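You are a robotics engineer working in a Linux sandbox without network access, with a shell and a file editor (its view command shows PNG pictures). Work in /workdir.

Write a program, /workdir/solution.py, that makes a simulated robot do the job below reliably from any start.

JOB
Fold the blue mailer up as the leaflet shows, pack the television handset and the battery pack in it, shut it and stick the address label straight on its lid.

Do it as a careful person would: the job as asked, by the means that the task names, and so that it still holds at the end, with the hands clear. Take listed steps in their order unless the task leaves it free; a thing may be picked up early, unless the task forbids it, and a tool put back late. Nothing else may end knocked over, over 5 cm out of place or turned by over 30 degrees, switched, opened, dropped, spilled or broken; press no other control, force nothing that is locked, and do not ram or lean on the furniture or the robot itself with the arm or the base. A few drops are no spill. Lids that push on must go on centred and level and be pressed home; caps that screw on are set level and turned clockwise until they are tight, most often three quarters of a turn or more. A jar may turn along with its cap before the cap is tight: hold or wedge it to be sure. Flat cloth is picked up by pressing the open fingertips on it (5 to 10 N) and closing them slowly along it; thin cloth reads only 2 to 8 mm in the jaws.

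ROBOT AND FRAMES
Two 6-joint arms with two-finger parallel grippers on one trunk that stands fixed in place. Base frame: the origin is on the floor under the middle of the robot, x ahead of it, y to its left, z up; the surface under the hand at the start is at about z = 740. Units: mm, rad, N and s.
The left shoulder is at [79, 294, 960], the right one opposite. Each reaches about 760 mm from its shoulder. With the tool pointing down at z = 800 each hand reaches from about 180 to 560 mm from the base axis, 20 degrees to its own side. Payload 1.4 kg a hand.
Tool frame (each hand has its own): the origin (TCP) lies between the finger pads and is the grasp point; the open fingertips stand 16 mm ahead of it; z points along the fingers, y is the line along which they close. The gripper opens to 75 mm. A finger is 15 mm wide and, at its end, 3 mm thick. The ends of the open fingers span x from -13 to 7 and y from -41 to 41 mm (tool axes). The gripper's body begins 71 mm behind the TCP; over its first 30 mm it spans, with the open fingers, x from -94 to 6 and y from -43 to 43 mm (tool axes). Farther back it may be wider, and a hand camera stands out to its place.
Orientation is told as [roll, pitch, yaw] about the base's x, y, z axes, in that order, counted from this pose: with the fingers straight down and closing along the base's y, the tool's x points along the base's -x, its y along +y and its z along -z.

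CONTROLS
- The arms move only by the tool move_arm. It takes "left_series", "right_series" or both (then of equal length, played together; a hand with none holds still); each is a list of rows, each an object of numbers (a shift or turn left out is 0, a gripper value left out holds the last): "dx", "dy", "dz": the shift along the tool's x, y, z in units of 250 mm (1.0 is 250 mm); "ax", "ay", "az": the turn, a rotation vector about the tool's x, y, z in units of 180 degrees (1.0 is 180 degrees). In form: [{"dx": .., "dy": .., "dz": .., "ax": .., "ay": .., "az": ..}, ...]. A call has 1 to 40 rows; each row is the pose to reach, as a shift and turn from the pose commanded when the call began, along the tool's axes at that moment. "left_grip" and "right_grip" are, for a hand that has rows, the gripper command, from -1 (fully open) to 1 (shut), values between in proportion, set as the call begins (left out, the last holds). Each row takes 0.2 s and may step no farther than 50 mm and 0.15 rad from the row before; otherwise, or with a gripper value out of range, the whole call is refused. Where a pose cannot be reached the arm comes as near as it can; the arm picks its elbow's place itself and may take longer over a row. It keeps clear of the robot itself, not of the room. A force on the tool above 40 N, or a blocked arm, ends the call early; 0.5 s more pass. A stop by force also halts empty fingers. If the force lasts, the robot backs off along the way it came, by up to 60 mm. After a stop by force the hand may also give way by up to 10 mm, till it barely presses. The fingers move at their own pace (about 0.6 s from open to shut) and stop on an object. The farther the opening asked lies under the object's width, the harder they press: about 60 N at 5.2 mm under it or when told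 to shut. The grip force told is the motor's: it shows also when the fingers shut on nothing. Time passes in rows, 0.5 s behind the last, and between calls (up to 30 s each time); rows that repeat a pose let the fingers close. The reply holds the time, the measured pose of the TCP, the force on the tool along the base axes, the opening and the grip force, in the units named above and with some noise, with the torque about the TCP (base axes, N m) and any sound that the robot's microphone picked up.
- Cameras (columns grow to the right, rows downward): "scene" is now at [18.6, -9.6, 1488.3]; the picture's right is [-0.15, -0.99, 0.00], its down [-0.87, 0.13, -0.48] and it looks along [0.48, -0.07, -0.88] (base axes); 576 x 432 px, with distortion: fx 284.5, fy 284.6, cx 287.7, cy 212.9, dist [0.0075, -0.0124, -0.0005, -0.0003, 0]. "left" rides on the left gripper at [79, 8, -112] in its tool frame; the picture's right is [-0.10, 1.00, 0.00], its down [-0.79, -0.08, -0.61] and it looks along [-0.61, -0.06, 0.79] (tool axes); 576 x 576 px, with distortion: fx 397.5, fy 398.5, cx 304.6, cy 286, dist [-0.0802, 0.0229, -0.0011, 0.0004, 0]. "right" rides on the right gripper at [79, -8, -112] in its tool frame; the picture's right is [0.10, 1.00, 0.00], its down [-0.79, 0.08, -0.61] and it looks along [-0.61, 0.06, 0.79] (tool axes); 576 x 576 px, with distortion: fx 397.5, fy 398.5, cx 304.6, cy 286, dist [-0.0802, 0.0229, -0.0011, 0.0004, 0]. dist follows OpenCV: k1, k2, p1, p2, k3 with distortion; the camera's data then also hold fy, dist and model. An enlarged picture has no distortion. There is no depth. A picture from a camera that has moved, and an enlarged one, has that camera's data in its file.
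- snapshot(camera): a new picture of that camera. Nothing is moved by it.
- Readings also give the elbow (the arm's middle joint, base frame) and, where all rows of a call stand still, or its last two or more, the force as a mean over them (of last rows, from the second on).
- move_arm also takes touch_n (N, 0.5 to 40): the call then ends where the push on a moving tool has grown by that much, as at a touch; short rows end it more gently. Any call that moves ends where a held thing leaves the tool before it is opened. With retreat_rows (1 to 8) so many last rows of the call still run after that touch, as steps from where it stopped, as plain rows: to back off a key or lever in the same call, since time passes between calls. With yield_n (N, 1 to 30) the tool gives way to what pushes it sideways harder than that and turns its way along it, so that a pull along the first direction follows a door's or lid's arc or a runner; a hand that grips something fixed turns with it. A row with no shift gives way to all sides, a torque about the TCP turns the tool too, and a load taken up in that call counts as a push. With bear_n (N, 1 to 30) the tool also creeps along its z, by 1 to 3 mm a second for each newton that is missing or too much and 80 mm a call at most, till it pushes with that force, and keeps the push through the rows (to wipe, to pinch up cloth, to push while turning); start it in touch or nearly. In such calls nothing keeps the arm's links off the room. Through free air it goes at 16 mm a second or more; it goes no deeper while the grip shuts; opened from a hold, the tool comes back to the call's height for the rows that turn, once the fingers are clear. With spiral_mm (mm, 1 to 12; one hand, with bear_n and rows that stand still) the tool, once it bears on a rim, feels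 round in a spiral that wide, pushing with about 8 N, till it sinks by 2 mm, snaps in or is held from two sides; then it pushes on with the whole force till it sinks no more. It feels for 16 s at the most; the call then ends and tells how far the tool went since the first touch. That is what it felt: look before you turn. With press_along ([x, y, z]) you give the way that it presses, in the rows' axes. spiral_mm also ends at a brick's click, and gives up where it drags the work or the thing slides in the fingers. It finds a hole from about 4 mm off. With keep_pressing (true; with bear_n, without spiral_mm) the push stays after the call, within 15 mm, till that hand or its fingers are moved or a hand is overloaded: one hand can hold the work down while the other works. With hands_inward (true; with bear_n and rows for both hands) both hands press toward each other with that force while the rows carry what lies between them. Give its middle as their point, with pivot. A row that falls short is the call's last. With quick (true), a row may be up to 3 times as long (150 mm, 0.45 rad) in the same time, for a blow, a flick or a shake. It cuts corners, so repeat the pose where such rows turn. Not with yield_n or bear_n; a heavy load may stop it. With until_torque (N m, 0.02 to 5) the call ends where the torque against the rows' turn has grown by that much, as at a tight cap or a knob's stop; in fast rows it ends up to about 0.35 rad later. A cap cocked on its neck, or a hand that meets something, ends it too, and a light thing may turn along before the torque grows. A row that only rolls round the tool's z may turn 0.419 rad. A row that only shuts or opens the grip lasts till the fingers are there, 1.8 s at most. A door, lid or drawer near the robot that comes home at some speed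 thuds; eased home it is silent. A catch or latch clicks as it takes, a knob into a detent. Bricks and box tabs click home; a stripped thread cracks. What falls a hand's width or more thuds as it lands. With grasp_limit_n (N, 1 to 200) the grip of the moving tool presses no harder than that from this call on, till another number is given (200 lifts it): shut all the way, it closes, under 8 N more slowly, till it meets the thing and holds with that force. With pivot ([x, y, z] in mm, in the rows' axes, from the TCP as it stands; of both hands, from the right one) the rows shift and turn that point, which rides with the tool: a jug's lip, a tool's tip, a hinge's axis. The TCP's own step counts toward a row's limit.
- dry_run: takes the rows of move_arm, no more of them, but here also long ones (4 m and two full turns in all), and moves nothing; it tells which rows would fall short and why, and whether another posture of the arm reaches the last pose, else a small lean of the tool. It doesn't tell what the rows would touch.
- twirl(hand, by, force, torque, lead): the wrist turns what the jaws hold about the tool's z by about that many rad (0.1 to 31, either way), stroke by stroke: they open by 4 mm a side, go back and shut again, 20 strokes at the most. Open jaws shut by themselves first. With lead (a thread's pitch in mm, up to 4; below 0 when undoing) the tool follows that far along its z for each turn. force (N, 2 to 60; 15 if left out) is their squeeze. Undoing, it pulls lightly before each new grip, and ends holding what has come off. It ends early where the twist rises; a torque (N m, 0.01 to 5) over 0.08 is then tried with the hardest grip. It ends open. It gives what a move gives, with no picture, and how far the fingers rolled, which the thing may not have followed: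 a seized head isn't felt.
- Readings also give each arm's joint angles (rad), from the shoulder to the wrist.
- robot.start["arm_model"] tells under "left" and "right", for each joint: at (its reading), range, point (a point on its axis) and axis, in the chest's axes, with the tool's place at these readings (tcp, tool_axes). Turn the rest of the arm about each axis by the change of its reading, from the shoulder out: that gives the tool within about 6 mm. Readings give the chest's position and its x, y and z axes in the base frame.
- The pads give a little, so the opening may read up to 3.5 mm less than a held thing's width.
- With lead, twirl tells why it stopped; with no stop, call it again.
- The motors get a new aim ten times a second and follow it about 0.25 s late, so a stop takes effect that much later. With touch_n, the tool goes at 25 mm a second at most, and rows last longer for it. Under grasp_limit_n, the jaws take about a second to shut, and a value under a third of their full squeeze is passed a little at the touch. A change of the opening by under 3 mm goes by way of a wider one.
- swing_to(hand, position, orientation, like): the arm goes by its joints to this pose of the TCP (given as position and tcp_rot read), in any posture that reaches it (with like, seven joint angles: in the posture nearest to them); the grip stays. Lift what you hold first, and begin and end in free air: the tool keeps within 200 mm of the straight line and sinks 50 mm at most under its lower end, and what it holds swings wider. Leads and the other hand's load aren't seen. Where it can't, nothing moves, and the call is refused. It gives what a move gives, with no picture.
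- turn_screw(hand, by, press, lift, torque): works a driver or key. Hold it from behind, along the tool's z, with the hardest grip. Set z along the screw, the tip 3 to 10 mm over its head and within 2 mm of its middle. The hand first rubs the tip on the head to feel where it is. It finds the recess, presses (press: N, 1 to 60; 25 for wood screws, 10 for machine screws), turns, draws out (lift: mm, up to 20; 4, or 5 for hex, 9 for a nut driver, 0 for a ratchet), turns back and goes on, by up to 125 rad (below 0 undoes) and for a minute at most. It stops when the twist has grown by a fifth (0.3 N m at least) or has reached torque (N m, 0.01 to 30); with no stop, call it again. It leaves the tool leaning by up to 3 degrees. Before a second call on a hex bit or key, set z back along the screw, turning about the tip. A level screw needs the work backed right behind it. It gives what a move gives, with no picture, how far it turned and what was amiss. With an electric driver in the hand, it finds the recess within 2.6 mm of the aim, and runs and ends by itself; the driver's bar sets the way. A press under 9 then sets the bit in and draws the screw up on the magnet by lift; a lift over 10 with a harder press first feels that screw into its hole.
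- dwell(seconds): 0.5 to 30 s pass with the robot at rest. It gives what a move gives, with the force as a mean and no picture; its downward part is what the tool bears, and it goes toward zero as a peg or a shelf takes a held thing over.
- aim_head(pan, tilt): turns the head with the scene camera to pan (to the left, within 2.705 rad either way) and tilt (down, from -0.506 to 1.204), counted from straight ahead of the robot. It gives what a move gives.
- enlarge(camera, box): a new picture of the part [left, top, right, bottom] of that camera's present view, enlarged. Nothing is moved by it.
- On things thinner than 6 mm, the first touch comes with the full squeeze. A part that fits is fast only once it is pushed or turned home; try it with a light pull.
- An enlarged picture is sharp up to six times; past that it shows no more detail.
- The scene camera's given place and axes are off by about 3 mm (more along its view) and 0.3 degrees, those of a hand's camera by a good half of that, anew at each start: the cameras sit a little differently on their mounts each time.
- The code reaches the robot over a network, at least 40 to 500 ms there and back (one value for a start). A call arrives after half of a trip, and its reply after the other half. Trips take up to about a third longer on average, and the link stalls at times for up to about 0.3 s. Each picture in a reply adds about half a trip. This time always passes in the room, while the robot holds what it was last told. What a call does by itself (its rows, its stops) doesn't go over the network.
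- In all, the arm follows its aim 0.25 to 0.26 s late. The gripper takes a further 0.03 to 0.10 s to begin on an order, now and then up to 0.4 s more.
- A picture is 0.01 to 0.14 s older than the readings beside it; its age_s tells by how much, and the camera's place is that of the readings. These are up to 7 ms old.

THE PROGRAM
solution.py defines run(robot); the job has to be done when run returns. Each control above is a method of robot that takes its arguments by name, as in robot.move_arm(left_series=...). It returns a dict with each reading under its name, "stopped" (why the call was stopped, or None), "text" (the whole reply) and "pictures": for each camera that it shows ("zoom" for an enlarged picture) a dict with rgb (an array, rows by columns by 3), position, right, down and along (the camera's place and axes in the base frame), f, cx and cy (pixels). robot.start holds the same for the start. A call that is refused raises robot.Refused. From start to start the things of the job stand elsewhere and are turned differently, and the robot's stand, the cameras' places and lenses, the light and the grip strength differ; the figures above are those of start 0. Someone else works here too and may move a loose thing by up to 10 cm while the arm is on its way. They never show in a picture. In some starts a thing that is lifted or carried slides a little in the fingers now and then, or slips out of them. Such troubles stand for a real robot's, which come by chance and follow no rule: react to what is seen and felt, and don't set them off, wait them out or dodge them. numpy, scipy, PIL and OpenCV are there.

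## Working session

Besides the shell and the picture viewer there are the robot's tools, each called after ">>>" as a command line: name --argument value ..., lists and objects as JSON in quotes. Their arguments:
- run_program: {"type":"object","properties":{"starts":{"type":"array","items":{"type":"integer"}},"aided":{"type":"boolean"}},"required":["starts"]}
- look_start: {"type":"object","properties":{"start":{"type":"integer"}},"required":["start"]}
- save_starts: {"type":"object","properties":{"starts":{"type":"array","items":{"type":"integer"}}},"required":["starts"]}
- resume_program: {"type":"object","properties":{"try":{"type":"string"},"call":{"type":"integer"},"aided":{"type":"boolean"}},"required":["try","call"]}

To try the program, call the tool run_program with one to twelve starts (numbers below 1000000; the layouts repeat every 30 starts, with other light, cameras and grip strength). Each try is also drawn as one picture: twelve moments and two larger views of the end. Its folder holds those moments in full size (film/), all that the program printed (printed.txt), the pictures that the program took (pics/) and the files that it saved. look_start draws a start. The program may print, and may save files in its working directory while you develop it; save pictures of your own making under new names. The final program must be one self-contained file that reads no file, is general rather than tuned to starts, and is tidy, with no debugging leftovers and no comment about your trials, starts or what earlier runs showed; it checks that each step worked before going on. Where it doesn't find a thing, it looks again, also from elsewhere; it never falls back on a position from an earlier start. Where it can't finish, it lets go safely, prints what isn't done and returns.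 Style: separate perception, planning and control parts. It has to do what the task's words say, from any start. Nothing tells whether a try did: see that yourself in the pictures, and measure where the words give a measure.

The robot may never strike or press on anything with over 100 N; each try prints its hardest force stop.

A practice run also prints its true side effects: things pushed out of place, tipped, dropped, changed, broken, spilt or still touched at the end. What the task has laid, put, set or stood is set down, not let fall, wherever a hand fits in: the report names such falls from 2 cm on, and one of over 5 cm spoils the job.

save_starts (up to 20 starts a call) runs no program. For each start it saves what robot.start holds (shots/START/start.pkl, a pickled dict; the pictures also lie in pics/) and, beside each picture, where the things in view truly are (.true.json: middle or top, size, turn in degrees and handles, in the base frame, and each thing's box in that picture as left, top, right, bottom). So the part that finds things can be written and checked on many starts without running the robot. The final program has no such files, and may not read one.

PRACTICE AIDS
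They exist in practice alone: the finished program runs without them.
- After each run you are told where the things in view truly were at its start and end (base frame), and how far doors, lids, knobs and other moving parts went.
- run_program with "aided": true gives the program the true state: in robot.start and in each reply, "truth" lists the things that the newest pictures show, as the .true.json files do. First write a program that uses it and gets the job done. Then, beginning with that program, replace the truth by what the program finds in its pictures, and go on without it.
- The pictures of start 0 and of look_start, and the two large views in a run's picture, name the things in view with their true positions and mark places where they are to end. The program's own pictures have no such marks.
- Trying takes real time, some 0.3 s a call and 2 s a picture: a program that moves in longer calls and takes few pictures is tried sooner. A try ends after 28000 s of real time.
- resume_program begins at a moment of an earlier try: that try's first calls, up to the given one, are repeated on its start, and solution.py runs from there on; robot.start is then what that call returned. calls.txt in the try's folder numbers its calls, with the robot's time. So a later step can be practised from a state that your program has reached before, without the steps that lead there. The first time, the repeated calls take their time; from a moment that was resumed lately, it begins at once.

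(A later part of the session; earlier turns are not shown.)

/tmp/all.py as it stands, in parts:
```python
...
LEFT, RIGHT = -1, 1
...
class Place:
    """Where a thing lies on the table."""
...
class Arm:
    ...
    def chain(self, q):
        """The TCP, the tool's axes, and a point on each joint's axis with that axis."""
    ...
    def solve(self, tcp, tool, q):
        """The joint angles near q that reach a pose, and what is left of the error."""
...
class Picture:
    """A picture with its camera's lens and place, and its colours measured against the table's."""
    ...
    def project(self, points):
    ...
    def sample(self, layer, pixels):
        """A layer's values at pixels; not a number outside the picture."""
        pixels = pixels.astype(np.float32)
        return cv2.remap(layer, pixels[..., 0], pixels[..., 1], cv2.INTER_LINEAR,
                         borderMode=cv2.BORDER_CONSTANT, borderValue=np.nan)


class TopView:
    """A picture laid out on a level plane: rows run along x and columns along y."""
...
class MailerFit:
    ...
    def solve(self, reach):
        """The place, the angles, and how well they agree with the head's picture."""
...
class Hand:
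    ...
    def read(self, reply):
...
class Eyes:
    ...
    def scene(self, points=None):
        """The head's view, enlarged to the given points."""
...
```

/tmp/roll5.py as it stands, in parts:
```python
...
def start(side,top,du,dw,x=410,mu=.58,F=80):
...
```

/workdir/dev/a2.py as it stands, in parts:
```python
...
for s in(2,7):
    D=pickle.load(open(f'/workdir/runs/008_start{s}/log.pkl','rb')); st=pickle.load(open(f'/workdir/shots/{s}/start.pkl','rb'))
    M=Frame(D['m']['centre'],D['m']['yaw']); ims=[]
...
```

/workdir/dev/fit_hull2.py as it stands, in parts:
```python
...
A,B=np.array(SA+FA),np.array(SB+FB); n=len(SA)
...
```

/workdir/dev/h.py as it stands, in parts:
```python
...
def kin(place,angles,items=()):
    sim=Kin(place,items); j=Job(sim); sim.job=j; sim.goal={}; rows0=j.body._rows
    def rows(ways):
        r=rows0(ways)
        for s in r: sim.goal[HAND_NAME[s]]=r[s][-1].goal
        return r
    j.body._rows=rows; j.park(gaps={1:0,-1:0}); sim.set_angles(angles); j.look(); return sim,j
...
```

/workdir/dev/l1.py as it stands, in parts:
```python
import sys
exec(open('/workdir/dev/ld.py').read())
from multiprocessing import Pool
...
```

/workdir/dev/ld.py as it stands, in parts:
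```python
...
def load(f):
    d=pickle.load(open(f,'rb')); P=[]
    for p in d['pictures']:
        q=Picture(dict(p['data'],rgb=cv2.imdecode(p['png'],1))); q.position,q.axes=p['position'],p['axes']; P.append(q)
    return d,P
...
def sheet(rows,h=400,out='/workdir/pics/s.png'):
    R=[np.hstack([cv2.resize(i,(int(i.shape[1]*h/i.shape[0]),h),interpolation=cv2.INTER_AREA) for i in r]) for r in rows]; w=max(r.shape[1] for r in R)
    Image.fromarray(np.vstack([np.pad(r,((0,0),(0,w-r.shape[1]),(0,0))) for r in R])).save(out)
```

View /workdir/runs/084_start1/film.png

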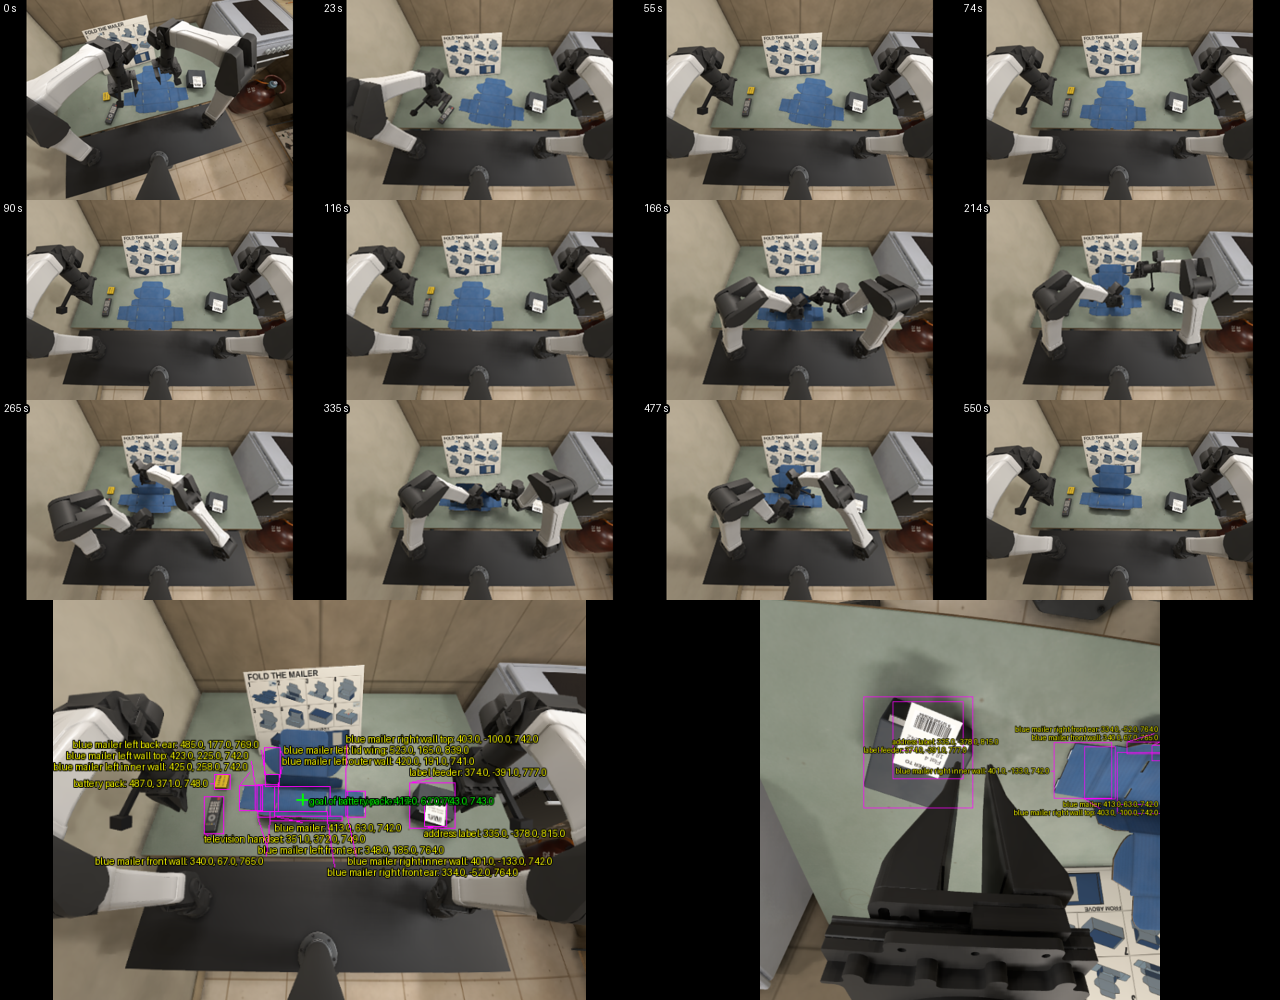

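```bash
cd /workdir; sed -n '/^--- fold the front wall/,$p' runs/084_start5/log.txt | cut -c1-230 | grep -v "checkpoint\|recover" | head -40; echo; sed -n '1,14p' runs/084_start5/log.txt | cut -c1-330
```

```text
--- fold the front wall (call 172)
   NEAR {'left trunk': (0, 21)}
[173] reach<prop_front_wall t=310 |r[ 34  80 107] P[ 0.6 -0.9  0.5] g0 |l[ -29 -128    7] P[ -5.4 -16.4  27.4] g0
      > the left forearm leant on something, up to 10 N
[174] prop_front_wall<fold_front_wall t=313 |r[ 33 136  77] P[-0.1  0.6 -0.7] g0 box(397,80,-90,t14) B=72
[175] prop_front_wall<fold_front_wall t=316 |l[ -20 -103    1] P[-1.2 -4.7  7.2] g0
[176] prop_front_wall<fold_front_wall t=318 |r[ 36  82 102] P[ 0.  -0.2  0.2] g0 box(396,80,-90,t12)
[178] fold_front_wall<work_through t=324 |r[11  9 -1] P[  0.3   0.  -17.1] g0 box(396,81,-91,t0) F=20 B=71
   NEAR {'arms': (-2, 22, '5[-20,-16,-60]>5[-114,85,-103]')}
[179] fold_front_wall<work_through t=331 |r[ 9  6 -1] P[  0.6  -1.7 -16.4] g0 |l[-23 -22  30] P[-0.7 -1.2  1.6] g0 F=137 Rfe=-4 Lfe=-4
[182] fold_front_wall<work_through t=346 |l[-15 -76  41] P[-0.5 -2.9  4.6] g0 box(397,81,-91,t0) F=82
[184] withdraw<look t=353 |r[231 -29 130] P[-0.4  0.6  0. ] g0 |l[-218  -45  149] P[-6.   3.   3.2] g0
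      > the left forearm leant on something, up to 14 N
## (401,71,-92) 1.00 B=73 F=83
      > the left forearm leant on something, up to 12 N
--- fold the back wall (call 188)
[189] reach<grip_wing t=363 |r[151 111 122] P[0.1 0.5 0.7] g42 |l[  3 -25   8] P[-0.2 -6.2 14.3] g0
      > the left forearm leant on something, up to 11 N F=79
[193] fold_back_wall<work_through t=373 |r[108  -6  97] P[-1.7 -3.3 -9.6] g2 |l[  5 -29   1] P[  0.7   1.3 -13.5] g0 box(397,81,-90,t0) F=71 B=143 L=-57 Rbe=-18 Rw=19
[196] fold_back_wall<work_through t=389 |r[110  52 118] P[-0.8 -1.3 -2.3] g2 box(397,81,-91,t0) B=109 L=-43 Rbe=-10 Rw=20
[201] withdraw<look t=399 |r[232 -32 128] P[-0.8 -0.5 -0.9] g0 |l[-219  -48  134] P[-6.5  1.6  5.7] g0
      > the left forearm leant on something, up to 12 N Rw=25
## (401,72,-92) 1.00 B=83 L=-34 F=72 T=2 Rw=24 Rbe=-8 Lbe=-10
      > the left forearm leant on something, up to 10 N
--- fold the front wall (call 205)
[206] reach<fold_front_wall t=408 |l[-30 -83  35] P[ -2.5 -12.7  16.8] g0
      > the left forearm leant on something, up to 10 N
[208] fold_front_wall<work_through t=415 |r[15  1 -1] P[ -0.    0.2 -17. ] g0 |l[-27 -86  35] P[-1.6 -7.2  9.3] g0
   NEAR {'arms': (3, 13, '5[-20,-16,-60]>5[-114,85,-103]')}
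[209] fold_front_wall<work_through t=420 |l[-26 -29  25] P[-1.2 -4.1  5.1] g0 F=138 Rfe=-6 Lfe=-6
[212] fold_front_wall<work_through t=435 |l[-15 -76  40] P[-2.3 -8.8 12.4] g0 F=84
[214] withdraw<look t=442 |r[230 -31 129] P[1.1 0.6 1.1] g0 |l[-217  -51  145] P[-6.1  2.4  4.2] g0
      > the left forearm leant on something, up to 13 N
## (401,72,-92) 1.00 F=86
      > the left forearm leant on something, up to 11 N
--- free the left back ear (call 218)
[219] reach<hold_for_ears t=450 |r[142 -11  16] P[-0.1 -0.2 -1. ] g0 |l[-217  -50  142] P[-6.3  2.4  3.8] g0
      > the left forearm leant on something, up to 23 N
[220] bear<hold_for_ears t=453 |r[142 -14  -1] P[  0.1  -0.1 -12.2] g0
      > the left forearm leant on something, up to 16 N

Tue Dec 22 14:14:33 2026
[1] prepare<prepare t=1 |r[ 346 -187  201] P[-0.   0.  -0.1] g75 |l[287 428 199] P[ 0.  -0.   0.1] g75 box(468,-110,-124,t0)
calibration {0: 1, 1: 3, -1: 3} [-1.6  0.7 -0.3  2.  -2.4 -2.1  1.9 -0.8  0.8 -3.7  1.3  2. ] [ 0.   0.6  2.1 -0.7 -0.1  4.1  0.3  0.8  2.9  0.   0.1 -0.  -1.3 -0.5 -0.4 -0.   0.   0.3] rms [0.6 0.6 0.7 0.7 0.6 1.3 0.2] [array([ 464.3, -114.8, -125.1])]
   found television handset  (array([546. , 142.8, 225.5]), array([-1. , -6.2, -0.5]))
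   found battery pack  (array([435.8, 168.5, 265.5]), array([ 1.8, -4.5, -1.5]))
   NEAR {'left joint': (7, 8)}
   found television handset near (array([541.8, 134.2, 225.2]), array([ -5.2, -14.8,  -0.8]))
   found television handset near (array([514. , 120.2, 224. ]), array([-33. , -28.8,  -2. ]))
   NEAR {'left joint': (0, 0)}
   found television handset near (array([577.8, 127.5, 225.5]), array([ 30.8, -21.5,  -0.5]))
!!! setback the left hand does not reach [504. 146. 855.]
[26] insist<recover t=24 |r[303 -67 245] P[-0.2 -0.1 -0.1] g14 |l[-223 -129  118] P[-0.2  0.5 -0.5] g75
[27] insist<recover t=26 |l[-222 -131  123] P[-0.1  1.  -1.7] g75
   NEAR {'left joint': (6, 8)}
```

```bash
cd /workdir; cat dev/h.py; ls dev; sed -n 1,200p dev/sim.py 2>/dev/null | cut -c1-220 | head -120
```

```text
import glob
open('/tmp/all.py','w').write(''.join(open(f).read() for f in sorted(glob.glob('/workdir/src/*.py'))))
for f_ in ['/tmp/all.py','/workdir/dev/dev.py','/workdir/dev/sim.py','/workdir/dev/aided.py']: exec(compile(open(f_).read(),f_,'exec'))
from PIL import Image,ImageDraw
DEV['echo']=True
ITEMS=[('television handset',(136,42,18),Place(380,380,30),.11,(30,30,30)),('battery pack',(60,45,16),Place(520,360,10),.08,(230,200,30))]
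def film(sim,calls=None,n=12,eye=(-250,-420,330),at=(0,20,50),cols=4,size=(380,300),f=560,out='/workdir/pics/s.png',place=None,times=None):
    F=[x for x in sim.frames if calls is None or calls[0]<=x[1]<=calls[1]]; P=place or sim.place()[0]; ims=[]
    for i in (np.linspace(0,len(F)-1,n).round().astype(int) if times is None else [np.argmin([abs(x[0]-t) for x in F]) for t in times]):
        im=Image.fromarray(sim.draw(P.world(eye),P.world(at),size,f,F[i][2])); ImageDraw.Draw(im).text((3,3),f'[{F[i][1]}] {F[i][0]:.1f}',fill=(200,0,0),font_size=14); ims.append(np.array(im))
    while len(ims)%cols: ims.append(ims[0]*0)
    Image.fromarray(np.vstack([np.hstack(ims[k:k+cols]) for k in range(0,len(ims),cols)])).save(out)
class Eyes:
    def __init__(s,body): pass
def keep(sim,j,name):
    pickle.dump((sim.save(),{s:(tuple(h.told[:4]),vars(h.told.way),h.sag) for s,h in j.hands.items()}),open(f'/tmp/state_{name}.pkl','wb'))
def back(sim,j,name):
    st,H=pickle.load(open(f'/tmp/state_{name}.pkl','rb')); sim.load(st); r=sim.reply()
    for s,h in j.hands.items(): h.read(r); h.told=Row(*H[s][0],Way(**H[s][1])); h.sag=H[s][2]
    j.look()
exec(open('/workdir/dev/clear.py').read())
DEV['quiet']=('park','aided_look','reach','bear')
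class Kin(Sim):
    """no physics: the arms stand where they are told, less the push"""
    def run(s,T,path):
        for h in s.arms:
            if path and h in path: s.qc[h]=path[h][-1]
            s.d.qpos[s.jq[h]]=s.qc[h] if not hasattr(s,'job') else s.goal.get(h,s.qc[h])
        mujoco.mj_kinematics(s.m,s.d)
def kin(place,angles,items=()):
    sim=Kin(place,items); j=Job(sim); sim.job=j; sim.goal={}; rows0=j.body._rows
    def rows(ways):
        r=rows0(ways)
        for s in r: sim.goal[HAND_NAME[s]]=r[s][-1].goal
        return r
    j.body._rows=rows; j.park(gaps={1:0,-1:0}); sim.set_angles(angles); j.look(); return sim,j
Kin.__name__='Sim'
def scan(tag,angles,f,places):
    """plan a step without physics at several places; print the worst margins"""
    global log
    old=log; out=[]
    for P in places:
        near={}
        def log(*a):
            if str(a[0]).strip()=='NEAR':
                for k,v in a[1].items():
                    if v[0]<near.get(k,(99,))[0]: near[k]=v
        try: sim,j=kin(Place(*P),angles); f(j); r=''
        except Setback as e: r=str(e)[4:]
        out.append(f"{P}: {r} "+' '.join(f'{k}={v[0]}'+(' '+v[2] if len(v)>2 else '') for k,v in near.items()))
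    log=old; print(tag,' | '.join(out))
a1.py
a2.py
a3.py
a4.py
a5.py
aided.py
blank.py
build.py
cal.pkl
clear.py
ctl.py
dev.py
e1.py
e10.py
e11.py
e12.py
e2.py
e3.py
e4.py
e5.py
e6.py
e7.py
e8.py
e9.py
fit_hull.py
fit_hull2.py
h.py
kin.py
l1.py
ld.py
lg.sh
lib.py
oracle.py
r1.py
r10.py
r11.py
r12.py
r13.py
r14.py
r15.py
r2.py
r3.py
r4.py
r5.py
r6.py
r7.py
r8.py
r9.py
sheet.py
sim.py
sub.py
util.py
zs.py
"""My own rough physics model (from measurements) with the robot's call interface."""
import mujoco, pickle, time
from copy import deepcopy
from scipy.spatial import ConvexHull
def nm(k): return k if isinstance(k,str) else k[0].replace(' ','_')+('R' if k[1]>0 else 'L')
TRUTHNAME={'front':'front wall','back':'back wall','lid':'lid','flap':'tuck flap'}
for s_,w_ in((1,'right'),(-1,'left')):
    for k_,t_ in(('front ear','front ear'),('back ear','back ear'),('wing','lid wing'),('outer','outer wall'),('top','wall top'),('inner','inner wall')): TRUTHNAME[k_,s_]=w_+' '+t_
def S(a,k=1e-3): return ' '.join(f'{x*k:.6g}' for x in np.ravel(a))
def QU(R): return S(np.roll(Rotation.from_matrix(R).as_quat(),1),1)
def finger_pieces(s):
    L=[(16,-6,8,3),(0,-19.5,8,6),(-15,-32,8,8),(-36,-50,9,15),(-58,-90,10,22)]
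    return [np.array([(x,s*y,z) for z,a,b,t in L[i:i+2] for x in(a,b) for y in(0,t)],float) for i in range(4)]
def cyl(c0,c1,r,n=12):
    c0,c1=np.array(c0,float),np.array(c1,float); z=unit(c1-c0); x=unit(np.cross(z,[.3,.5,.81])); y=np.cross(z,x)
    return np.array([c+r*(x*cos(a)+y*sin(a)) for c in(c0,c1) for a in np.arange(n)*360/n])
def box(lo,hi): return np.array([(x,y,z) for x in(lo[0],hi[0]) for y in(lo[1],hi[1]) for z in(lo[2],hi[2])],float)
def hand_pieces(side):
    return {'body':box((-94,-43,-90),(6,43,-60)),'motor':cyl((-44,0,-88),(-44,0,-170),35),'stick':cyl((0,0,-105),(85,-8*side,-125),7,6),
            'cam':(box((-21,-21,-25),(21,21,2))@turn(V,-37.6).T+(79,-8*side,-112))}
class Refused(Exception): pass
class Sim:
    Refused=Refused
    def __init__(s,place,items=(),feeder=None,mu=(0.52,0.5,0.4),seed=0,kk=1.0,neg=140):
        st=pickle.load(open('/workdir/shots/7/start.pkl','rb')); s.model=st['arm_model']; s.shapes=[]; meshes=[]
        def geom(name,body,P,col,cls,mass=None):
            meshes.append(f'<mesh name="{name}" vertex="{S(P)}" inertia="convex"/>'); s.shapes.append((name,body,P,col))
            return f'<geom name="{name}" type="mesh" mesh="{name}" class="{cls}" '+(f'mass="{mass}"' if mass else '')+'/>'
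        s.arms={h:Arm(s.model[h],vec(0,0,960)) for h in('left','right')}; X=''; act=''; excl=''
        for side in SIDES:
            h=HAND_NAME[side]; A=s.arms[h]; close=''
            for j in range(6):
                X+=f'<body name="{h}{j}" gravcomp="1"><joint name="{h}{j}" pos="{S(A.points[j])}" axis="{S(A.axes[j],1)}" ref="{A.home[j]}" range="{A.low[j]} {A.high[j]}" armature="{.032 if j<3 else .002}" damping="{5 if
                X+=f'<inertial pos="{S((A.points[j]+A.points[min(j+1,5)])/2)}" mass="{[.3,1.4,1,.45,.4,.3][j]}" diaginertia=".001 .001 .001"/>'; close+='</body>'
                act+=f'<position joint="{h}{j}" kp="{80 if j<3 else 10}"/>'
                if j in(1,2): X+=geom(f'{h}_link{j}',f'{h}{j}',cyl(A.points[j],A.points[j+1],34),(225,225,225),h)
                if j==3:
                    X+=geom(f'{h}_wrist',f'{h}{j}',cyl(A.points[3]-A.axes[3]*35,A.points[3]+A.axes[3]*35,34),(70,70,70),h)
                    X+=geom(f'{h}_wrist2',f'{h}{j}',cyl(A.tcp+A.tool@(-44,0,-166)+A.axes[4]*-30,A.tcp+A.tool@(-44,0,-166)+A.axes[4]*100,31),(70,70,70),h)
            X+=f'<body name="{h}tool" pos="{S(A.tcp)}" quat="{QU(A.tool)}" gravcomp="1">'
            for n,P in hand_pieces(side).items(): X+=geom(f'{h}_{n}',h+'tool',P,(90,90,90),h,.08)
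            for f in(1,-1):
                X+=f'<body name="{h}f{f}" gravcomp="1"><joint name="{h}f{f}" type="slide" axis="0 {f} 0" range="0 .0375" solreflimit=".004 1" solimplimit=".99 .999 .001" armature=".3" damping="60"/>'
                for i,P in enumerate(finger_pieces(f)): X+=geom(f'{h}_f{"+" if f>0 else "-"}{i}',f'{h}f{f}',P,(140,120,110),h,.01)
                X+='</body>'; act+=f'<position joint="{h}f{f}" kp="23000" forcerange="-60 60"/>'
            X+='</body>'+close
        def slab(out,panel,name):
            P=out.copy()
            lines=[PANELS[k] for k in PANELS if PANELS[k].parent==name]+([panel] if panel.parent else [])
            for L in lines:
                n=np.cross(L.axis,UP); d=(P-L.hinge)@n; sg=np.sign(d.mean())
                P+=np.where(np.abs(d)<.5,sg*1.15,0)[:,None]*n
            return np.vstack([P+UP*1.1,P-UP*1.1])
        def body(k):
            p=PANELS[k]; n=nm(k); o=''
            area=abs(np.cross(p.outline,np.roll(p.outline,-1,0))[:,2].sum())/2; m=area*.5e-6
            if p.parent is None:
                o+=f'<body name="base" pos="{S(place.origin)}" quat="{QU(place.axes)}"><freejoint name="box"/>'
                parts=[((-89.5,-52.9),(89.5,52.9))]+[((min(a*93,a*97.2),-52.9),(max(a*93,a*97.2),52.9)) for a in(1,-1)]
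                for i,(lo,hi) in enumerate(parts): o+=geom(f'base{i}','base',box((*lo,0),(*hi,2.2)),(60,110,190),'card',m if i==0 else 1e-4)
            else:
                d=(p.outline-p.hinge)@np.cross(p.axis,UP); on=p.outline[np.abs(d)<.5]@p.axis; K=kk*.25*(on.max()-on.min())/108
                o+=f'<body name="{n}"><joint name="{n}" pos="{S(p.hinge)}" axis="{S(p.axis,1)}" range="{np.radians(-neg)} {np.radians(140)}" stiffness="{K}" damping="{K*.03}" frictionloss="{K*.025}" armature="2e-5" solre
                o+=geom(n,n,slab(p.outline,p,k),(60,110,190),'card',m)
                if k[0]=='inner':
                    for a in(1,-1): o+=geom(f'{n}tab{a}',n,np.array([(k[1]*u,a*v,w) for u,v in((224,17),(228.3,19.5),(228.3,36.5),(224,39)) for w in(0,2.2)]),(220,220,240),'card',1e-5)
            return o+''.join(body(c) for c in PANELS if PANELS[c].parent==k)+'</body>'
        X+=body('base'); s.items=items
        for name,size,pl,mass,col in items:
            n=name.split()[0]; X+=f'<body name="{n}" pos="{S(pl.origin+UP*size[2]/2)}" quat="{QU(pl.axes)}"><freejoint/>'+geom(n,n,box(-np.array(size)/2,np.array(size)/2),col,'item',mass)+'</body>'
        X+=geom('plate','world',box((-100,-450,800),(150,450,848)),(50,50,55),'plate')
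        if feeder: X+=geom('feeder','world',feeder.world(box((-60,-60,0),(60,60,75))),(40,40,50),'item')
        s.shapes.append(('table','world',box((150,-550,730),(800,550,740)),(130,150,135)))
        xml=f'''<mujoco><compiler angle="radian" autolimits="true"/><option timestep=".002" integrator="implicitfast" cone="elliptic" impratio="10"><flag multiccd="enable"/></option>
<default><geom solref=".004 1" solimp=".97 .995 .001" condim="3"/>
<default class="left"><geom contype="1" conaffinity="14" friction="{mu[0]}" priority="2"/></default><default class="right"><geom contype="2" conaffinity="13" friction="{mu[0]}" priority="2"/></default>
<default class="card"><geom contype="4" conaffinity="7" friction="{mu[2]}"/></default><default class="item"><geom contype="4" conaffinity="7" friction=".6" priority="1"/></default><default class="plate"><geom contype="8"
<asset>{''.join(meshes)}</asset><worldbody><geom name="table" type="plane" pos="0 0 .74" size="2 2 1" contype="4" conaffinity="7" friction="{mu[1]}" priority="1"/>{X}</worldbody>
<equality>{''.join(f'<joint joint1="{h}f1" joint2="{h}f-1" solref=".004 1" solimp=".99 .999 .001"/>' for h in s.arms)}</equality>
<contact><exclude body1="leftf1" body2="leftf-1"/>{''.join(f'<exclude body1="{nm(("outer",a))}" body2="{nm(("inner",a))}"/>' for a in SIDES)}</contact><actuator>{act}</actuator></mujoco>'''
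        s.m=mujoco.MjModel.from_xml_string(xml); s.d=mujoco.MjData(s.m); m=s.m
        s.jq={h:np.array([m.joint(f'{h}{j}').qposadr[0] for j in range(6)]) for h in s.arms}; s.ja={'right':np.arange(6),'left':np.arange(8,14)}
        s.keys=[k for k in PANELS if k!='base']; s.hq=np.array([m.joint(nm(k)).qposadr[0] for k in s.keys])
        s.hj=np.array([m.joint(nm(k)).id for k in s.keys]); s.hl=kk*np.array([crease_length(k)*{'top':.77,'inner':.8}.get(k[0],1) for k in s.keys])
        s.qc={h:A.home.copy() for h,A in s.arms.items()}; s.cmd={h:A.pose(A.home) for h,A in s.arms.items()}; s.g={h:.0375 for h in s.arms}; s.gc=dict(s.g)
        for h in s.arms:
            for f in(1,-1): s.d.qpos[m.joint(f'{h}f{f}').qposadr[0]]=.0375
        s.speed={}; s.clicked=set(); s.heard=0; s.frames=[]; s.seen={}; s.n=0; s.rec=False; s.verbose=True; s.run(0.1,None); s.start=dict(s.reply(),arm_model=s.model)
    def save(s): return deepcopy((s.d.qpos.copy(),s.d.qvel.copy(),s.m.qpos_spring.copy(),s.qc,s.cmd,s.g,s.gc,s.m.actuator_forcerange.copy()))
    def load(s,x):
        q,v,r,s.qc,s.cmd,s.g,s.gc,fr=deepcopy(x); s.d.qpos[:]=q; s.d.qvel[:]=v; s.m.qpos_spring[s.hq]=r[s.hq]; s.m.actuator_forcerange[:]=fr; mujoco.mj_forward(s.m,s.d)
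    def set_angles(s,A):
        for k,a in A.items(): i=s.hq[s.keys.index(k)]; s.d.qpos[i]=s.m.qpos_spring[i]=np.radians(a)
    def run(s,T,path):
        m,d=s.m,s.d; f=np.zeros(6)
        for i in range(int(round(T/.02))):
            for h in s.arms:
                if path and h in path:
                    Q=path[h]; t=np.clip((i*.02-.15)/.2,0,len(Q)-1); k=min(int(t),len(Q)-2); s.qc[h]=Q[k]+(Q[k+1]-Q[k])*(t-k)
                d.ctrl[s.ja[h]]=s.qc[h]; sp=s.speed.get(h,.0013); s.gc[h]+=np.clip(s.g[h]-s.gc[h],-sp,.0013); d.ctrl[s.ja[h][-1]+1:s.ja[h][-1]+3]=s.gc[h]
            mujoco.mj_step(m,d,10)
            q=d.qpos[s.hq]; r=m.qpos_spring[s.hq]; y=np.radians(15)
            sg=np.sign(q); aq=np.abs(q); ar=r*sg; on=(aq>y)&(aq-ar>y)
            ar=np.where(on,np.maximum(ar,.55*(aq-y)),ar); ar=np.where(on&(.68*(aq-y)>ar),ar+(.68*(aq-y)-ar)*.02/5,ar); m.qpos_spring[s.hq]=np.where(on,ar*sg,r)
            ar=np.abs(m.qpos_spring[s.hq]); far=y+ar/.55; m.jnt_stiffness[s.hj]=s.hl*1.08/1000/(far-ar)
            for sd in SIDES:
                o,t_,n_=(np.degrees(q[s.keys.index((k,sd))]) for k in('outer','top','inner'))
                if sd not in s.clicked and t_>79 and abs(o+t_+n_-270)<3 and o>86: s.clicked.add(sd); s.heard+=2
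            if i%3==0:
                for c in range(d.ncon):
                    a,b=m.geom(d.contact.geom1[c]).name,m.geom(d.contact.geom2[c]).name
                    if b.startswith(('left','right')) and not a.startswith(('left','right')): a,b=b,a
                    if a.startswith(('left','right')):
                        mujoco.mj_contactForce(m,d,c,f); s.seen[a,b]=max(s.seen.get((a,b),0),np.linalg.norm(f[:3]))
            if s.rec and i%10==0: s.frames.append((d.time,s.n,d.qpos.copy()))
    def place(s):
        b=s.d.body('base'); R=b.xmat.reshape(3,3); return Place(*(b.xpos[:2]*1000),np.degrees(np.arctan2(R[1,0],R[0,0]))),np.degrees(np.arccos(min(1,R[2,2])))
    def angles(s): return dict(zip(s.keys,np.degrees(s.d.qpos[s.hq])))
    def reply(s):
        pl,tilt=s.place(); r={'t':round(s.d.time,1),'stopped':None,'text':'','pictures':{},'chest position':[0,0,960.]}
```

```bash
cd /workdir; grep -c "leant" runs/08[0-4]_start*/log.txt | grep -v ":0"; grep -h "leant" runs/*/log.txt | sed 's/up to.*//' | sort | uniq -c; grep -l "leant" runs/*/log.txt | tr '\n' ' '; sed -n '/^--- free the left back/,$p' runs/084_start5/log.txt | cut -c1-230 | grep -v "checkpoint\|recover" | sed -n 6,16p
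```

```text
runs/084_start5/log.txt:53
     54       > the left forearm leant on something, 
runs/037_start15/log.txt runs/084_start5/log.txt    NEAR {'left joint': (5, 2)}
[221] reach<nudge_back_ear t=454 |r[141 -13   2] P[ -0.2   0.1 -13.9] g0 |l[-214  -49  139] P[ 31.8   1.1 -15.9] g0
      > the left forearm leant on something, up to 31 N
      > stopped in row 2 (left hand): the arm was blocked; the commanded pose is now the measured one
!!! setback stopped in row 2 (left hand): the arm was blocked; the commanded pose is now the measured one
      > the left forearm leant on something, up to 8 N
[225] withdraw<look t=462 |r[233 -30 128] P[-0.5  0.   0.2] g0 |l[-219  -48  129] P[-7.4  1.3  6.9] g0
      > the left forearm leant on something, up to 14 N
## (402,72,-92) 1.00 Lbe=-10
      > the left forearm leant on something, up to 14 N
--- free the left back ear (call 229)
```

View /workdir/runs/084_start5/film.png

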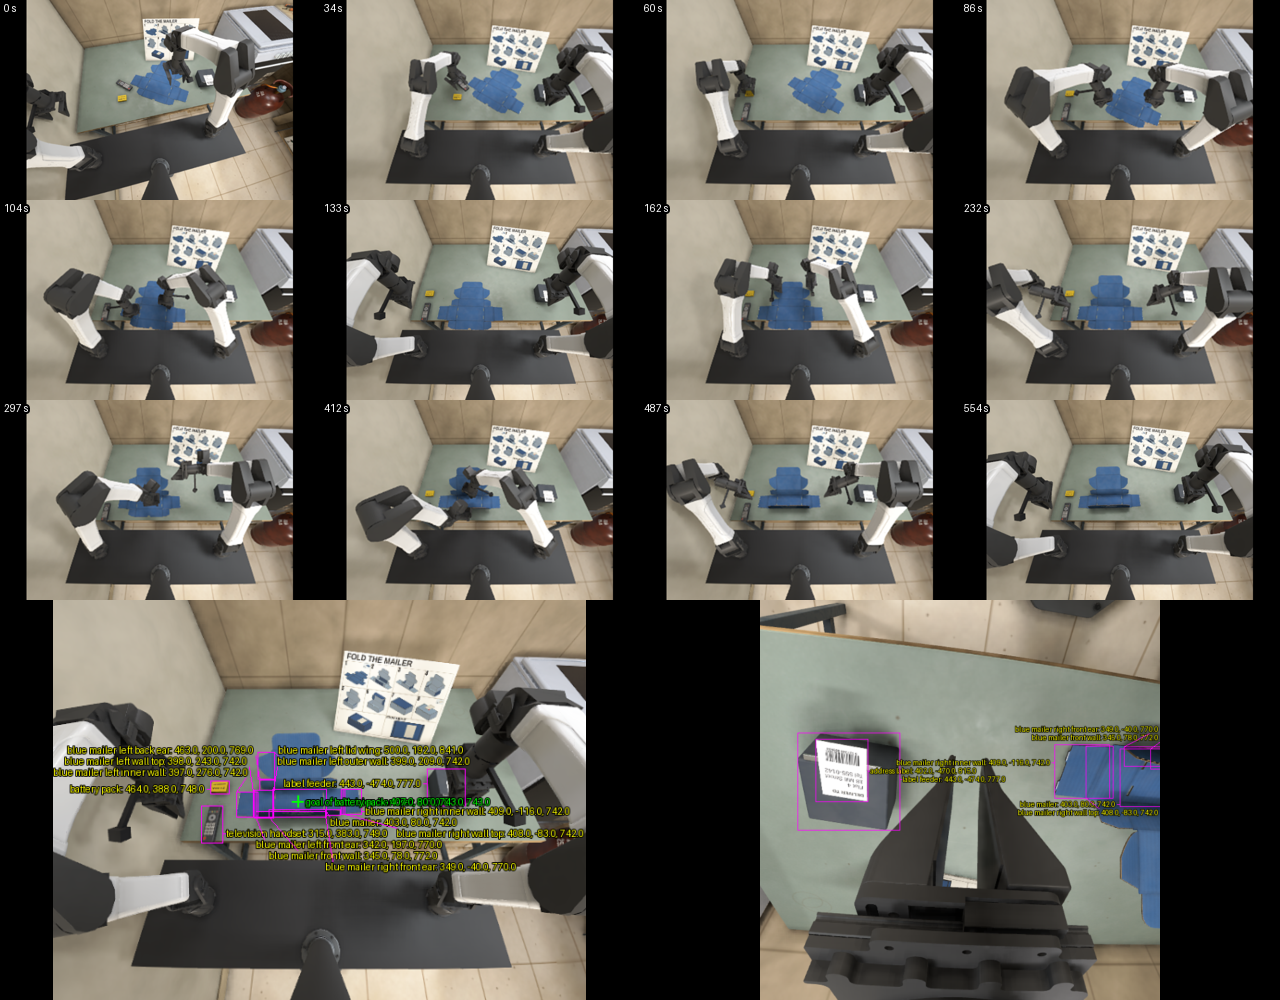

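```bash
cd /workdir; ls shots | tr '\n' ' '; cat > /tmp/w1.py <<'E'
exec(open('/workdir/dev/ld.py').read())
import json
rows=[[]]
for s in range(20):
    st=pickle.load(open(f'/workdir/shots/{s}/start.pkl','rb')); p=Picture(st['pictures']['scene'])
    T={t['name']:t for t in json.load(open(glob.glob(f'/workdir/shots/{s}/pics/*scene.true.json')[0]))} if 0 else None
    v=TopView(p,0,4.0,(100,-1000),(1000,1000))
    tab=cv2.morphologyEx(np.uint8(v.table),cv2.MORPH_OPEN,np.ones((3,3)))
    im=np.nan_to_num(p.sample(p.rgb,p.project(v.points))).astype(np.uint8)[::-1,::-1].copy()
    for y in (500,600,700,-500,-700): cv2.line(im,(int((1000-y)/4),0),(int((1000-y)/4),225),(255,0,0),1)
    cv2.putText(im,str(s),(5,20),0,.7,(255,255,0),2)
    if len(rows[-1])==4: rows.append([])
    rows[-1].append(im)
sheet(rows,225)
E
python3 /tmp/w1.py
```

```text
0 1 10 11 12 13 14 15 16 17 18 19 2 3 4 5 6 7 8 9 
```

View /workdir/pics/s.png

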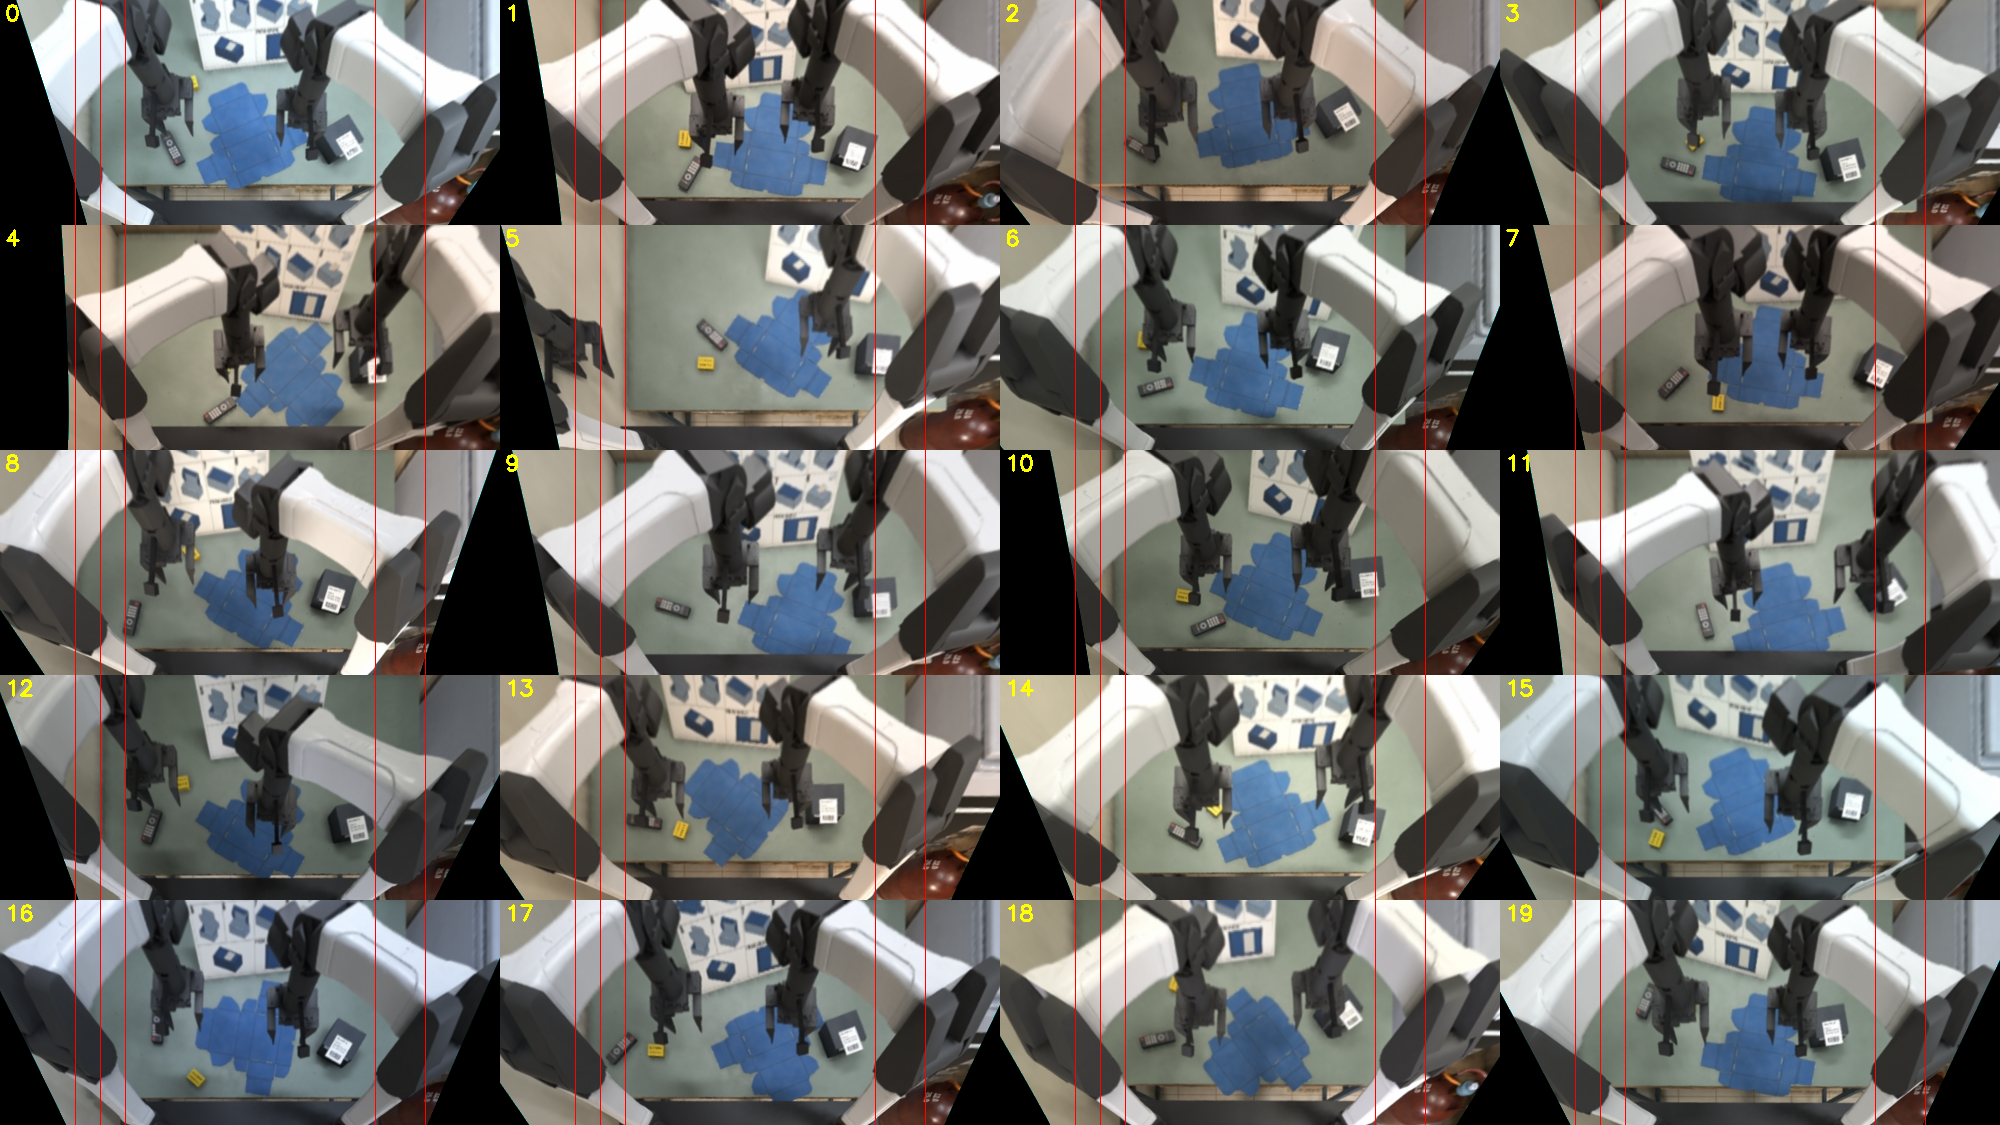

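```bash
cd /workdir; cat /tmp/s1.py; sed -n 120,175p dev/sim.py | cut -c1-200; sed -n '221,223p' runs/084_start5/calls.txt | cut -c1-300; grep -B3 -A2 leant runs/037_start15/log.txt | cut -c1-200; ls runs/084_start5/pics | head -8
```

```text
exec(open('/workdir/dev/ld.py').read())
import traceback
# the real look on saved pictures
d,P=load('/workdir/runs/083_start17/look_0393.pkl'); sim,j=kin(Place(400,70,-90),d['prior'][1]); os.chdir('/tmp')
class E:
    def scene(s,p): print(p.shape); return P[0]
    def hand(s,side): return P[1 if side==RIGHT else 2]
j.eyes=E(); j.mailer=Mailer(Place(**d['prior'][0]),d['prior'][1]); DEV['n0']=-1; DEV['truth']=d['truth']; DEV['job']=j
pic=_look(j,d['expected']); print(share_inside(pic,j.mailer.place,HANDSET),share_inside(pic,j.mailer.place,BATTERY),label_on_lid(pic,j.mailer.place,62))
# every step without physics, taking the expected angles for granted
sim,j=kin(Place(300,70,-90),{}); DEV['job']=j; j.take_stock=lambda p:0; seen_=[]
old=log; near={}
def log(*a):
    if str(a[0]).strip()=='NEAR':
        for k,v in a[1].items(): near[k]=min(near.get(k,99),v[0])
    elif str(a[0]).startswith(('---','!!!')): print(near or '',*a,end=' '); near.clear()
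def look(expected={}):
    j.withdraw(); j.mailer.angles.update(expected)
    if expected.get(('inner',1),0)==90 or expected.get(('inner',-1),0)==90: j.body.clicks=2
    if 'label' in STEP[0] and j.lies_at(j.choose_label_grasp(LP)[1],25,7): j.label=Place(22,0,0)
    print()
j.look=look; LP=Place(400,-420,200); STEP=['']
j.locate=lambda t:LP if t is LABEL else Place(385,378,180 if t is HANDSET else 270); j.locate_closely=lambda t,n:n
Hand.push=lambda s:s.way.force*3
def grip(side): j.holder=side; j.reach({side:on_side_wall(j.mailer,side,80)},{side:44})
j.grip_tray=grip
def fetch(t): j.packed.add(t)
j.fetch=fetch
for c in(j.next_fold,j.next_packing,j.next_shutting,j.next_labelling):
    STEP[0]=c.__name__
    try: j.work_through(c)
    except Exception: traceback.print_exc()
        pl,tilt=s.place(); r={'t':round(s.d.time,1),'stopped':None,'text':'','pictures':{},'chest position':[0,0,960.]}
        r['truth']=[{'name':'blue mailer','centre':[pl.x,pl.y,741],'yaw':pl.yaw,'tilt':round(tilt)}]+[{'name':'blue mailer '+TRUTHNAME[k],'now':a} for k,a in s.angles().items()]
        if s.heard: r['text']='heard: click, click'; s.heard=0
        for name,*_ in s.items:
            b=s.d.body(name.split()[0]); R=b.xmat.reshape(3,3); r['truth'].append({'name':name,'centre':(b.xpos*1000).round(1).tolist(),'yaw':np.degrees(np.arctan2(R[1,0],R[0,0])),'tilt':round(np.degr
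        for h,A in s.arms.items():
            q=s.d.qpos[s.jq[h]]; p,R=A.pose(q); w=-np.linalg.solve(A.jacobian(q,np.zeros(3)).T,(s.qc[h]-q)*np.r_[[8e4]*3,[1e4]*3])
            r.update({h+'_position':p,h+'_tcp_rot':Rotation.from_matrix(R@TOOL_DOWN).as_euler('xyz'),h+'_joint angles':np.insert(q,2,0),h+'_wrist_force':w[:3],h+'_torque':w[3:]/1000,
                      h+'_finger_gap':sum(s.d.joint(f'{h}f{f}').qpos[0] for f in(1,-1))*1000,h+'_grasp_force':abs(s.d.actuator_force[s.ja[h][-1]+1])})
        return r
    def move_arm(s,left_series=None,right_series=None,left_grip=None,right_grip=None,grasp_limit_n=None,**k):
        path={}; s.n+=1
        for h,rows,g in(('left',left_series,left_grip),('right',right_series,right_grip)):
            if not rows: continue
            p0,R0=s.cmd[h]; Q=[s.qc[h]]; prev=(p0,R0); assert len(rows)<=40
            for r in rows:
                p=p0+R0@vec(*(r.get(a,0) for a in('dx','dy','dz')))*250; R=R0@rotation(vec(*(r.get(a,0) for a in('ax','ay','az')))*np.pi)
                assert np.linalg.norm(p-prev[0])<=50 and np.linalg.norm(rotvec(R@prev[1].T))<=.15; prev=(p,R)
                q,e=s.arms[h].solve(p,R,Q[-1]); Q.append(q)
                if e>1: print('SIM falls short',h,p.round(),round(e,1))
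            s.cmd[h]=prev; path[h]=Q; n=len(rows)
            if g is not None: s.g[h]=(1-g)/2*.0375-(.0026 if g==1 else 0)
            if grasp_limit_n: s.speed[h]=.0013 if grasp_limit_n>60 else .0007 if grasp_limit_n>=8 else .0003; a=s.ja[h][-1]+1; s.m.actuator_forcerange[a:a+2]=(-min(60,grasp_limit_n),60)
        s.run(n*.2+.7,path); return s.reply()
    def dwell(s,seconds): s.n+=1; s.run(seconds,None); return s.reply()
    def snapshot(s,camera): return {'truth':s.reply()['truth'],'pictures':{},'text':'','stopped':None}
    def contacts(s):
        o={}
        for (a,b),f in s.seen.items():
            if f>.3 and not(a[:5]==b[:5]): o.setdefault(a.replace('left_','L.').replace('right_','R.'),[]).append(f'{b}:{f:.0f}')
        s.seen={}; return ' '.join(f'{a}>{",".join(v)}' for a,v in sorted(o.items()))
    def draw(s,eye,at,size=(400,300),f=520,qpos=None):
        d=s.d
        if qpos is not None: d=mujoco.MjData(s.m); d.qpos[:]=qpos; mujoco.mj_kinematics(s.m,d)
        eye=np.array(eye,float); z=unit(at-eye); x=unit(np.cross(z,UP)); C=np.array([x,np.cross(z,x),z]); Wd,H=size
        im=np.full((H,Wd,3),245,np.uint8); Z=np.zeros((H,Wd)); ID=np.zeros((H,Wd),np.int32); gx,gy=np.meshgrid((np.arange(Wd)-Wd/2)/f,(np.arange(H)-H/2)/f); fid=0
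        for name,body,P,col in s.shapes:
            if name=='plate' or 'link1' in name: continue
            b=d.body(body); Pw=P@b.xmat.reshape(3,3).T+b.xpos*1000; Pc=(Pw-eye)@C.T
            if Pc[:,2].min()<20 and name!='table': continue
            hull=ConvexHull(Pc); eqs=np.unique(hull.equations.round(4),axis=0)
            for e in eqs:
                if e[3]<=0: continue
                on=Pc[np.abs(Pc@e[:3]+e[3])<.15]
                if len(on)<3: continue
                mask=np.zeros((H,Wd),np.uint8)
                if name=='table':
                    if abs((e[:3]@C)[2])<.9: continue
                    mask[:]=1
                else: cv2.fillConvexPoly(mask,cv2.convexHull((on[:,:2]/on[:,2:]*f+(Wd/2,H/2)).round().astype(np.int32)),1)
                yy,xx=np.nonzero(mask); inv=np.clip(-(gx[yy,xx]*e[0]+gy[yy,xx]*e[1]+e[2])/e[3],0 if name=='table' else 1/on[:,2].max(),1 if name=='table' else 1/on[:,2].min()); k=inv>Z[yy,xx]; yy,xx=y
                Z[yy,xx]=inv[k]; im[yy,xx]=np.array(col)*(.65+.35*((e[:3]@C)@unit(vec(-.3,-.4,.85)))); fid+=1; ID[yy,xx]=fid if name[:4] not in('left','righ') else hash(name)%9999+1000
        im[(ID!=np.roll(ID,1,0))|(ID!=np.roll(ID,1,1))]//=2
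        return im
221 453.7 s move_arm
222 455.1 s move_arm
223 457.6 s move_arm
   NEAR {'left trunk': (6, 23)}
[106] reach<pry t=218 |l[ -41 -108  119] F[-6 -4  0] g0
      > left hand out of reach, approached as far as the arm can: row 16 (row 16: the arm would meet the other arm; short by 4.0 mm and 0.035 rad)
      > the left forearm leant on something, up to 4 N
Traceback (most recent call last):
  File "solution.py", line 1373, in run
000_left.json
000_left.png
000_right.json
000_right.png
000_scene.json
000_scene.png
003_scene.json
003_scene.png
```

```bash
cd /workdir; cat > /tmp/w2.py <<'E'
exec(open('/workdir/dev/ld.py').read())
import json
sim,j=kin(Place(400,70,-90),{}); A=j.hands[LEFT].arm
print(A.points, A.axes, np.degrees(A.low),np.degrees(A.high))
for f in sorted(glob.glob('/workdir/runs/084_start5/look_*.pkl'))[:7]:
    d,P=load(f); (tcp,axes),gap=d['hands'][LEFT]; q,e=A.solve(tcp,axes,A.home); pts,ax=A.chain(q)[2:]
    print(f[-8:],pts[2].round(),pts[3].round(),pts[4].round(),ax[3].round(2),np.degrees(q).round())
rows=[[]]
for s in (0,1,2,3,4,5,6,8,11,17):
    fs=sorted(glob.glob(f'/workdir/runs/084_start{s}/pics/*_scene.json')); f=fs[1]; data=json.load(open(f)); data['rgb']=np.array(Image.open(f[:-4]+'png').convert('RGB'))
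    p=Picture(data); v=TopView(p,0,2.0,(200,300),(1000,800))
    im=np.nan_to_num(p.sample(p.rgb,p.project(v.points))).astype(np.uint8); im[v.table]=im[v.table]*(0.8,1,0.8); im=im[::-1,::-1].copy()
    for y in (500,600,700): cv2.line(im,(int((800-y)/2),0),(int((800-y)/2),400),(255,0,0),1)
    cv2.putText(im,str(s),(5,20),0,.7,(255,255,0),2)
    if len(rows[-1])==5: rows.append([])
    rows[-1].append(im)
sheet(rows,400)
E
python3 /tmp/w2.py
```

```text
[[  60.   300.   919.1]
 [  74.5  286.2  960. ]
 [ 128.4  234.9 1213.3]
 [ 309.5   62.8 1248.3]
 [ 338.1   35.7 1174.2]
 [ 309.6   63.1 1139. ]] [[ 0.   0.  -1. ]
 [ 0.7  0.7  0. ]
 [ 0.7  0.7  0. ]
 [ 0.7  0.7  0. ]
 [ 0.7 -0.7 -0. ]
 [-0.  -0.   1. ]] [-148.  -88.    2.  -88.    2. -118.] [173. 118. 175.  88. 178. 118.]
0123.pkl [ 189.  355. 1195.] [ 385.  439. 1059.] [390. 441. 975.] [-0.4  0.9  0. ] [-23.  27. 109.  68.  46. -35.]
0139.pkl [ 188.  356. 1195.] [ 383.  440. 1059.] [386. 441. 975.] [-0.4  0.9  0. ] [-23.  27. 110.  69.  45. -35.]
0155.pkl [ 231.  362. 1168.] [ 444.  439. 1056.] [451. 441. 973.] [-0.3  0.9  0. ] [-20.  38.  92.  73.  45. -32.]
0171.pkl [ 222.  360. 1175.] [ 434.  439. 1064.] [440. 441. 980.] [-0.3  0.9 -0. ] [-20.  35.  95.  73.  45. -32.]
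0187.pkl [ 221.  360. 1176.] [ 437.  440. 1073.] [442. 442. 989.] [-0.3  0.9  0. ] [-20.  35.  93.  76.  45. -32.]
0204.pkl [ 225.  361. 1173.] [ 437.  440. 1061.] [443. 442. 977.] [-0.3  0.9 -0. ] [-20.  36.  94.  73.  45. -32.]
0217.pkl [ 220.  360. 1177.] [ 435.  440. 1070.] [440. 442. 986.] [-0.3  0.9 -0. ] [-20.  35.  94.  75.  45. -32.]
```

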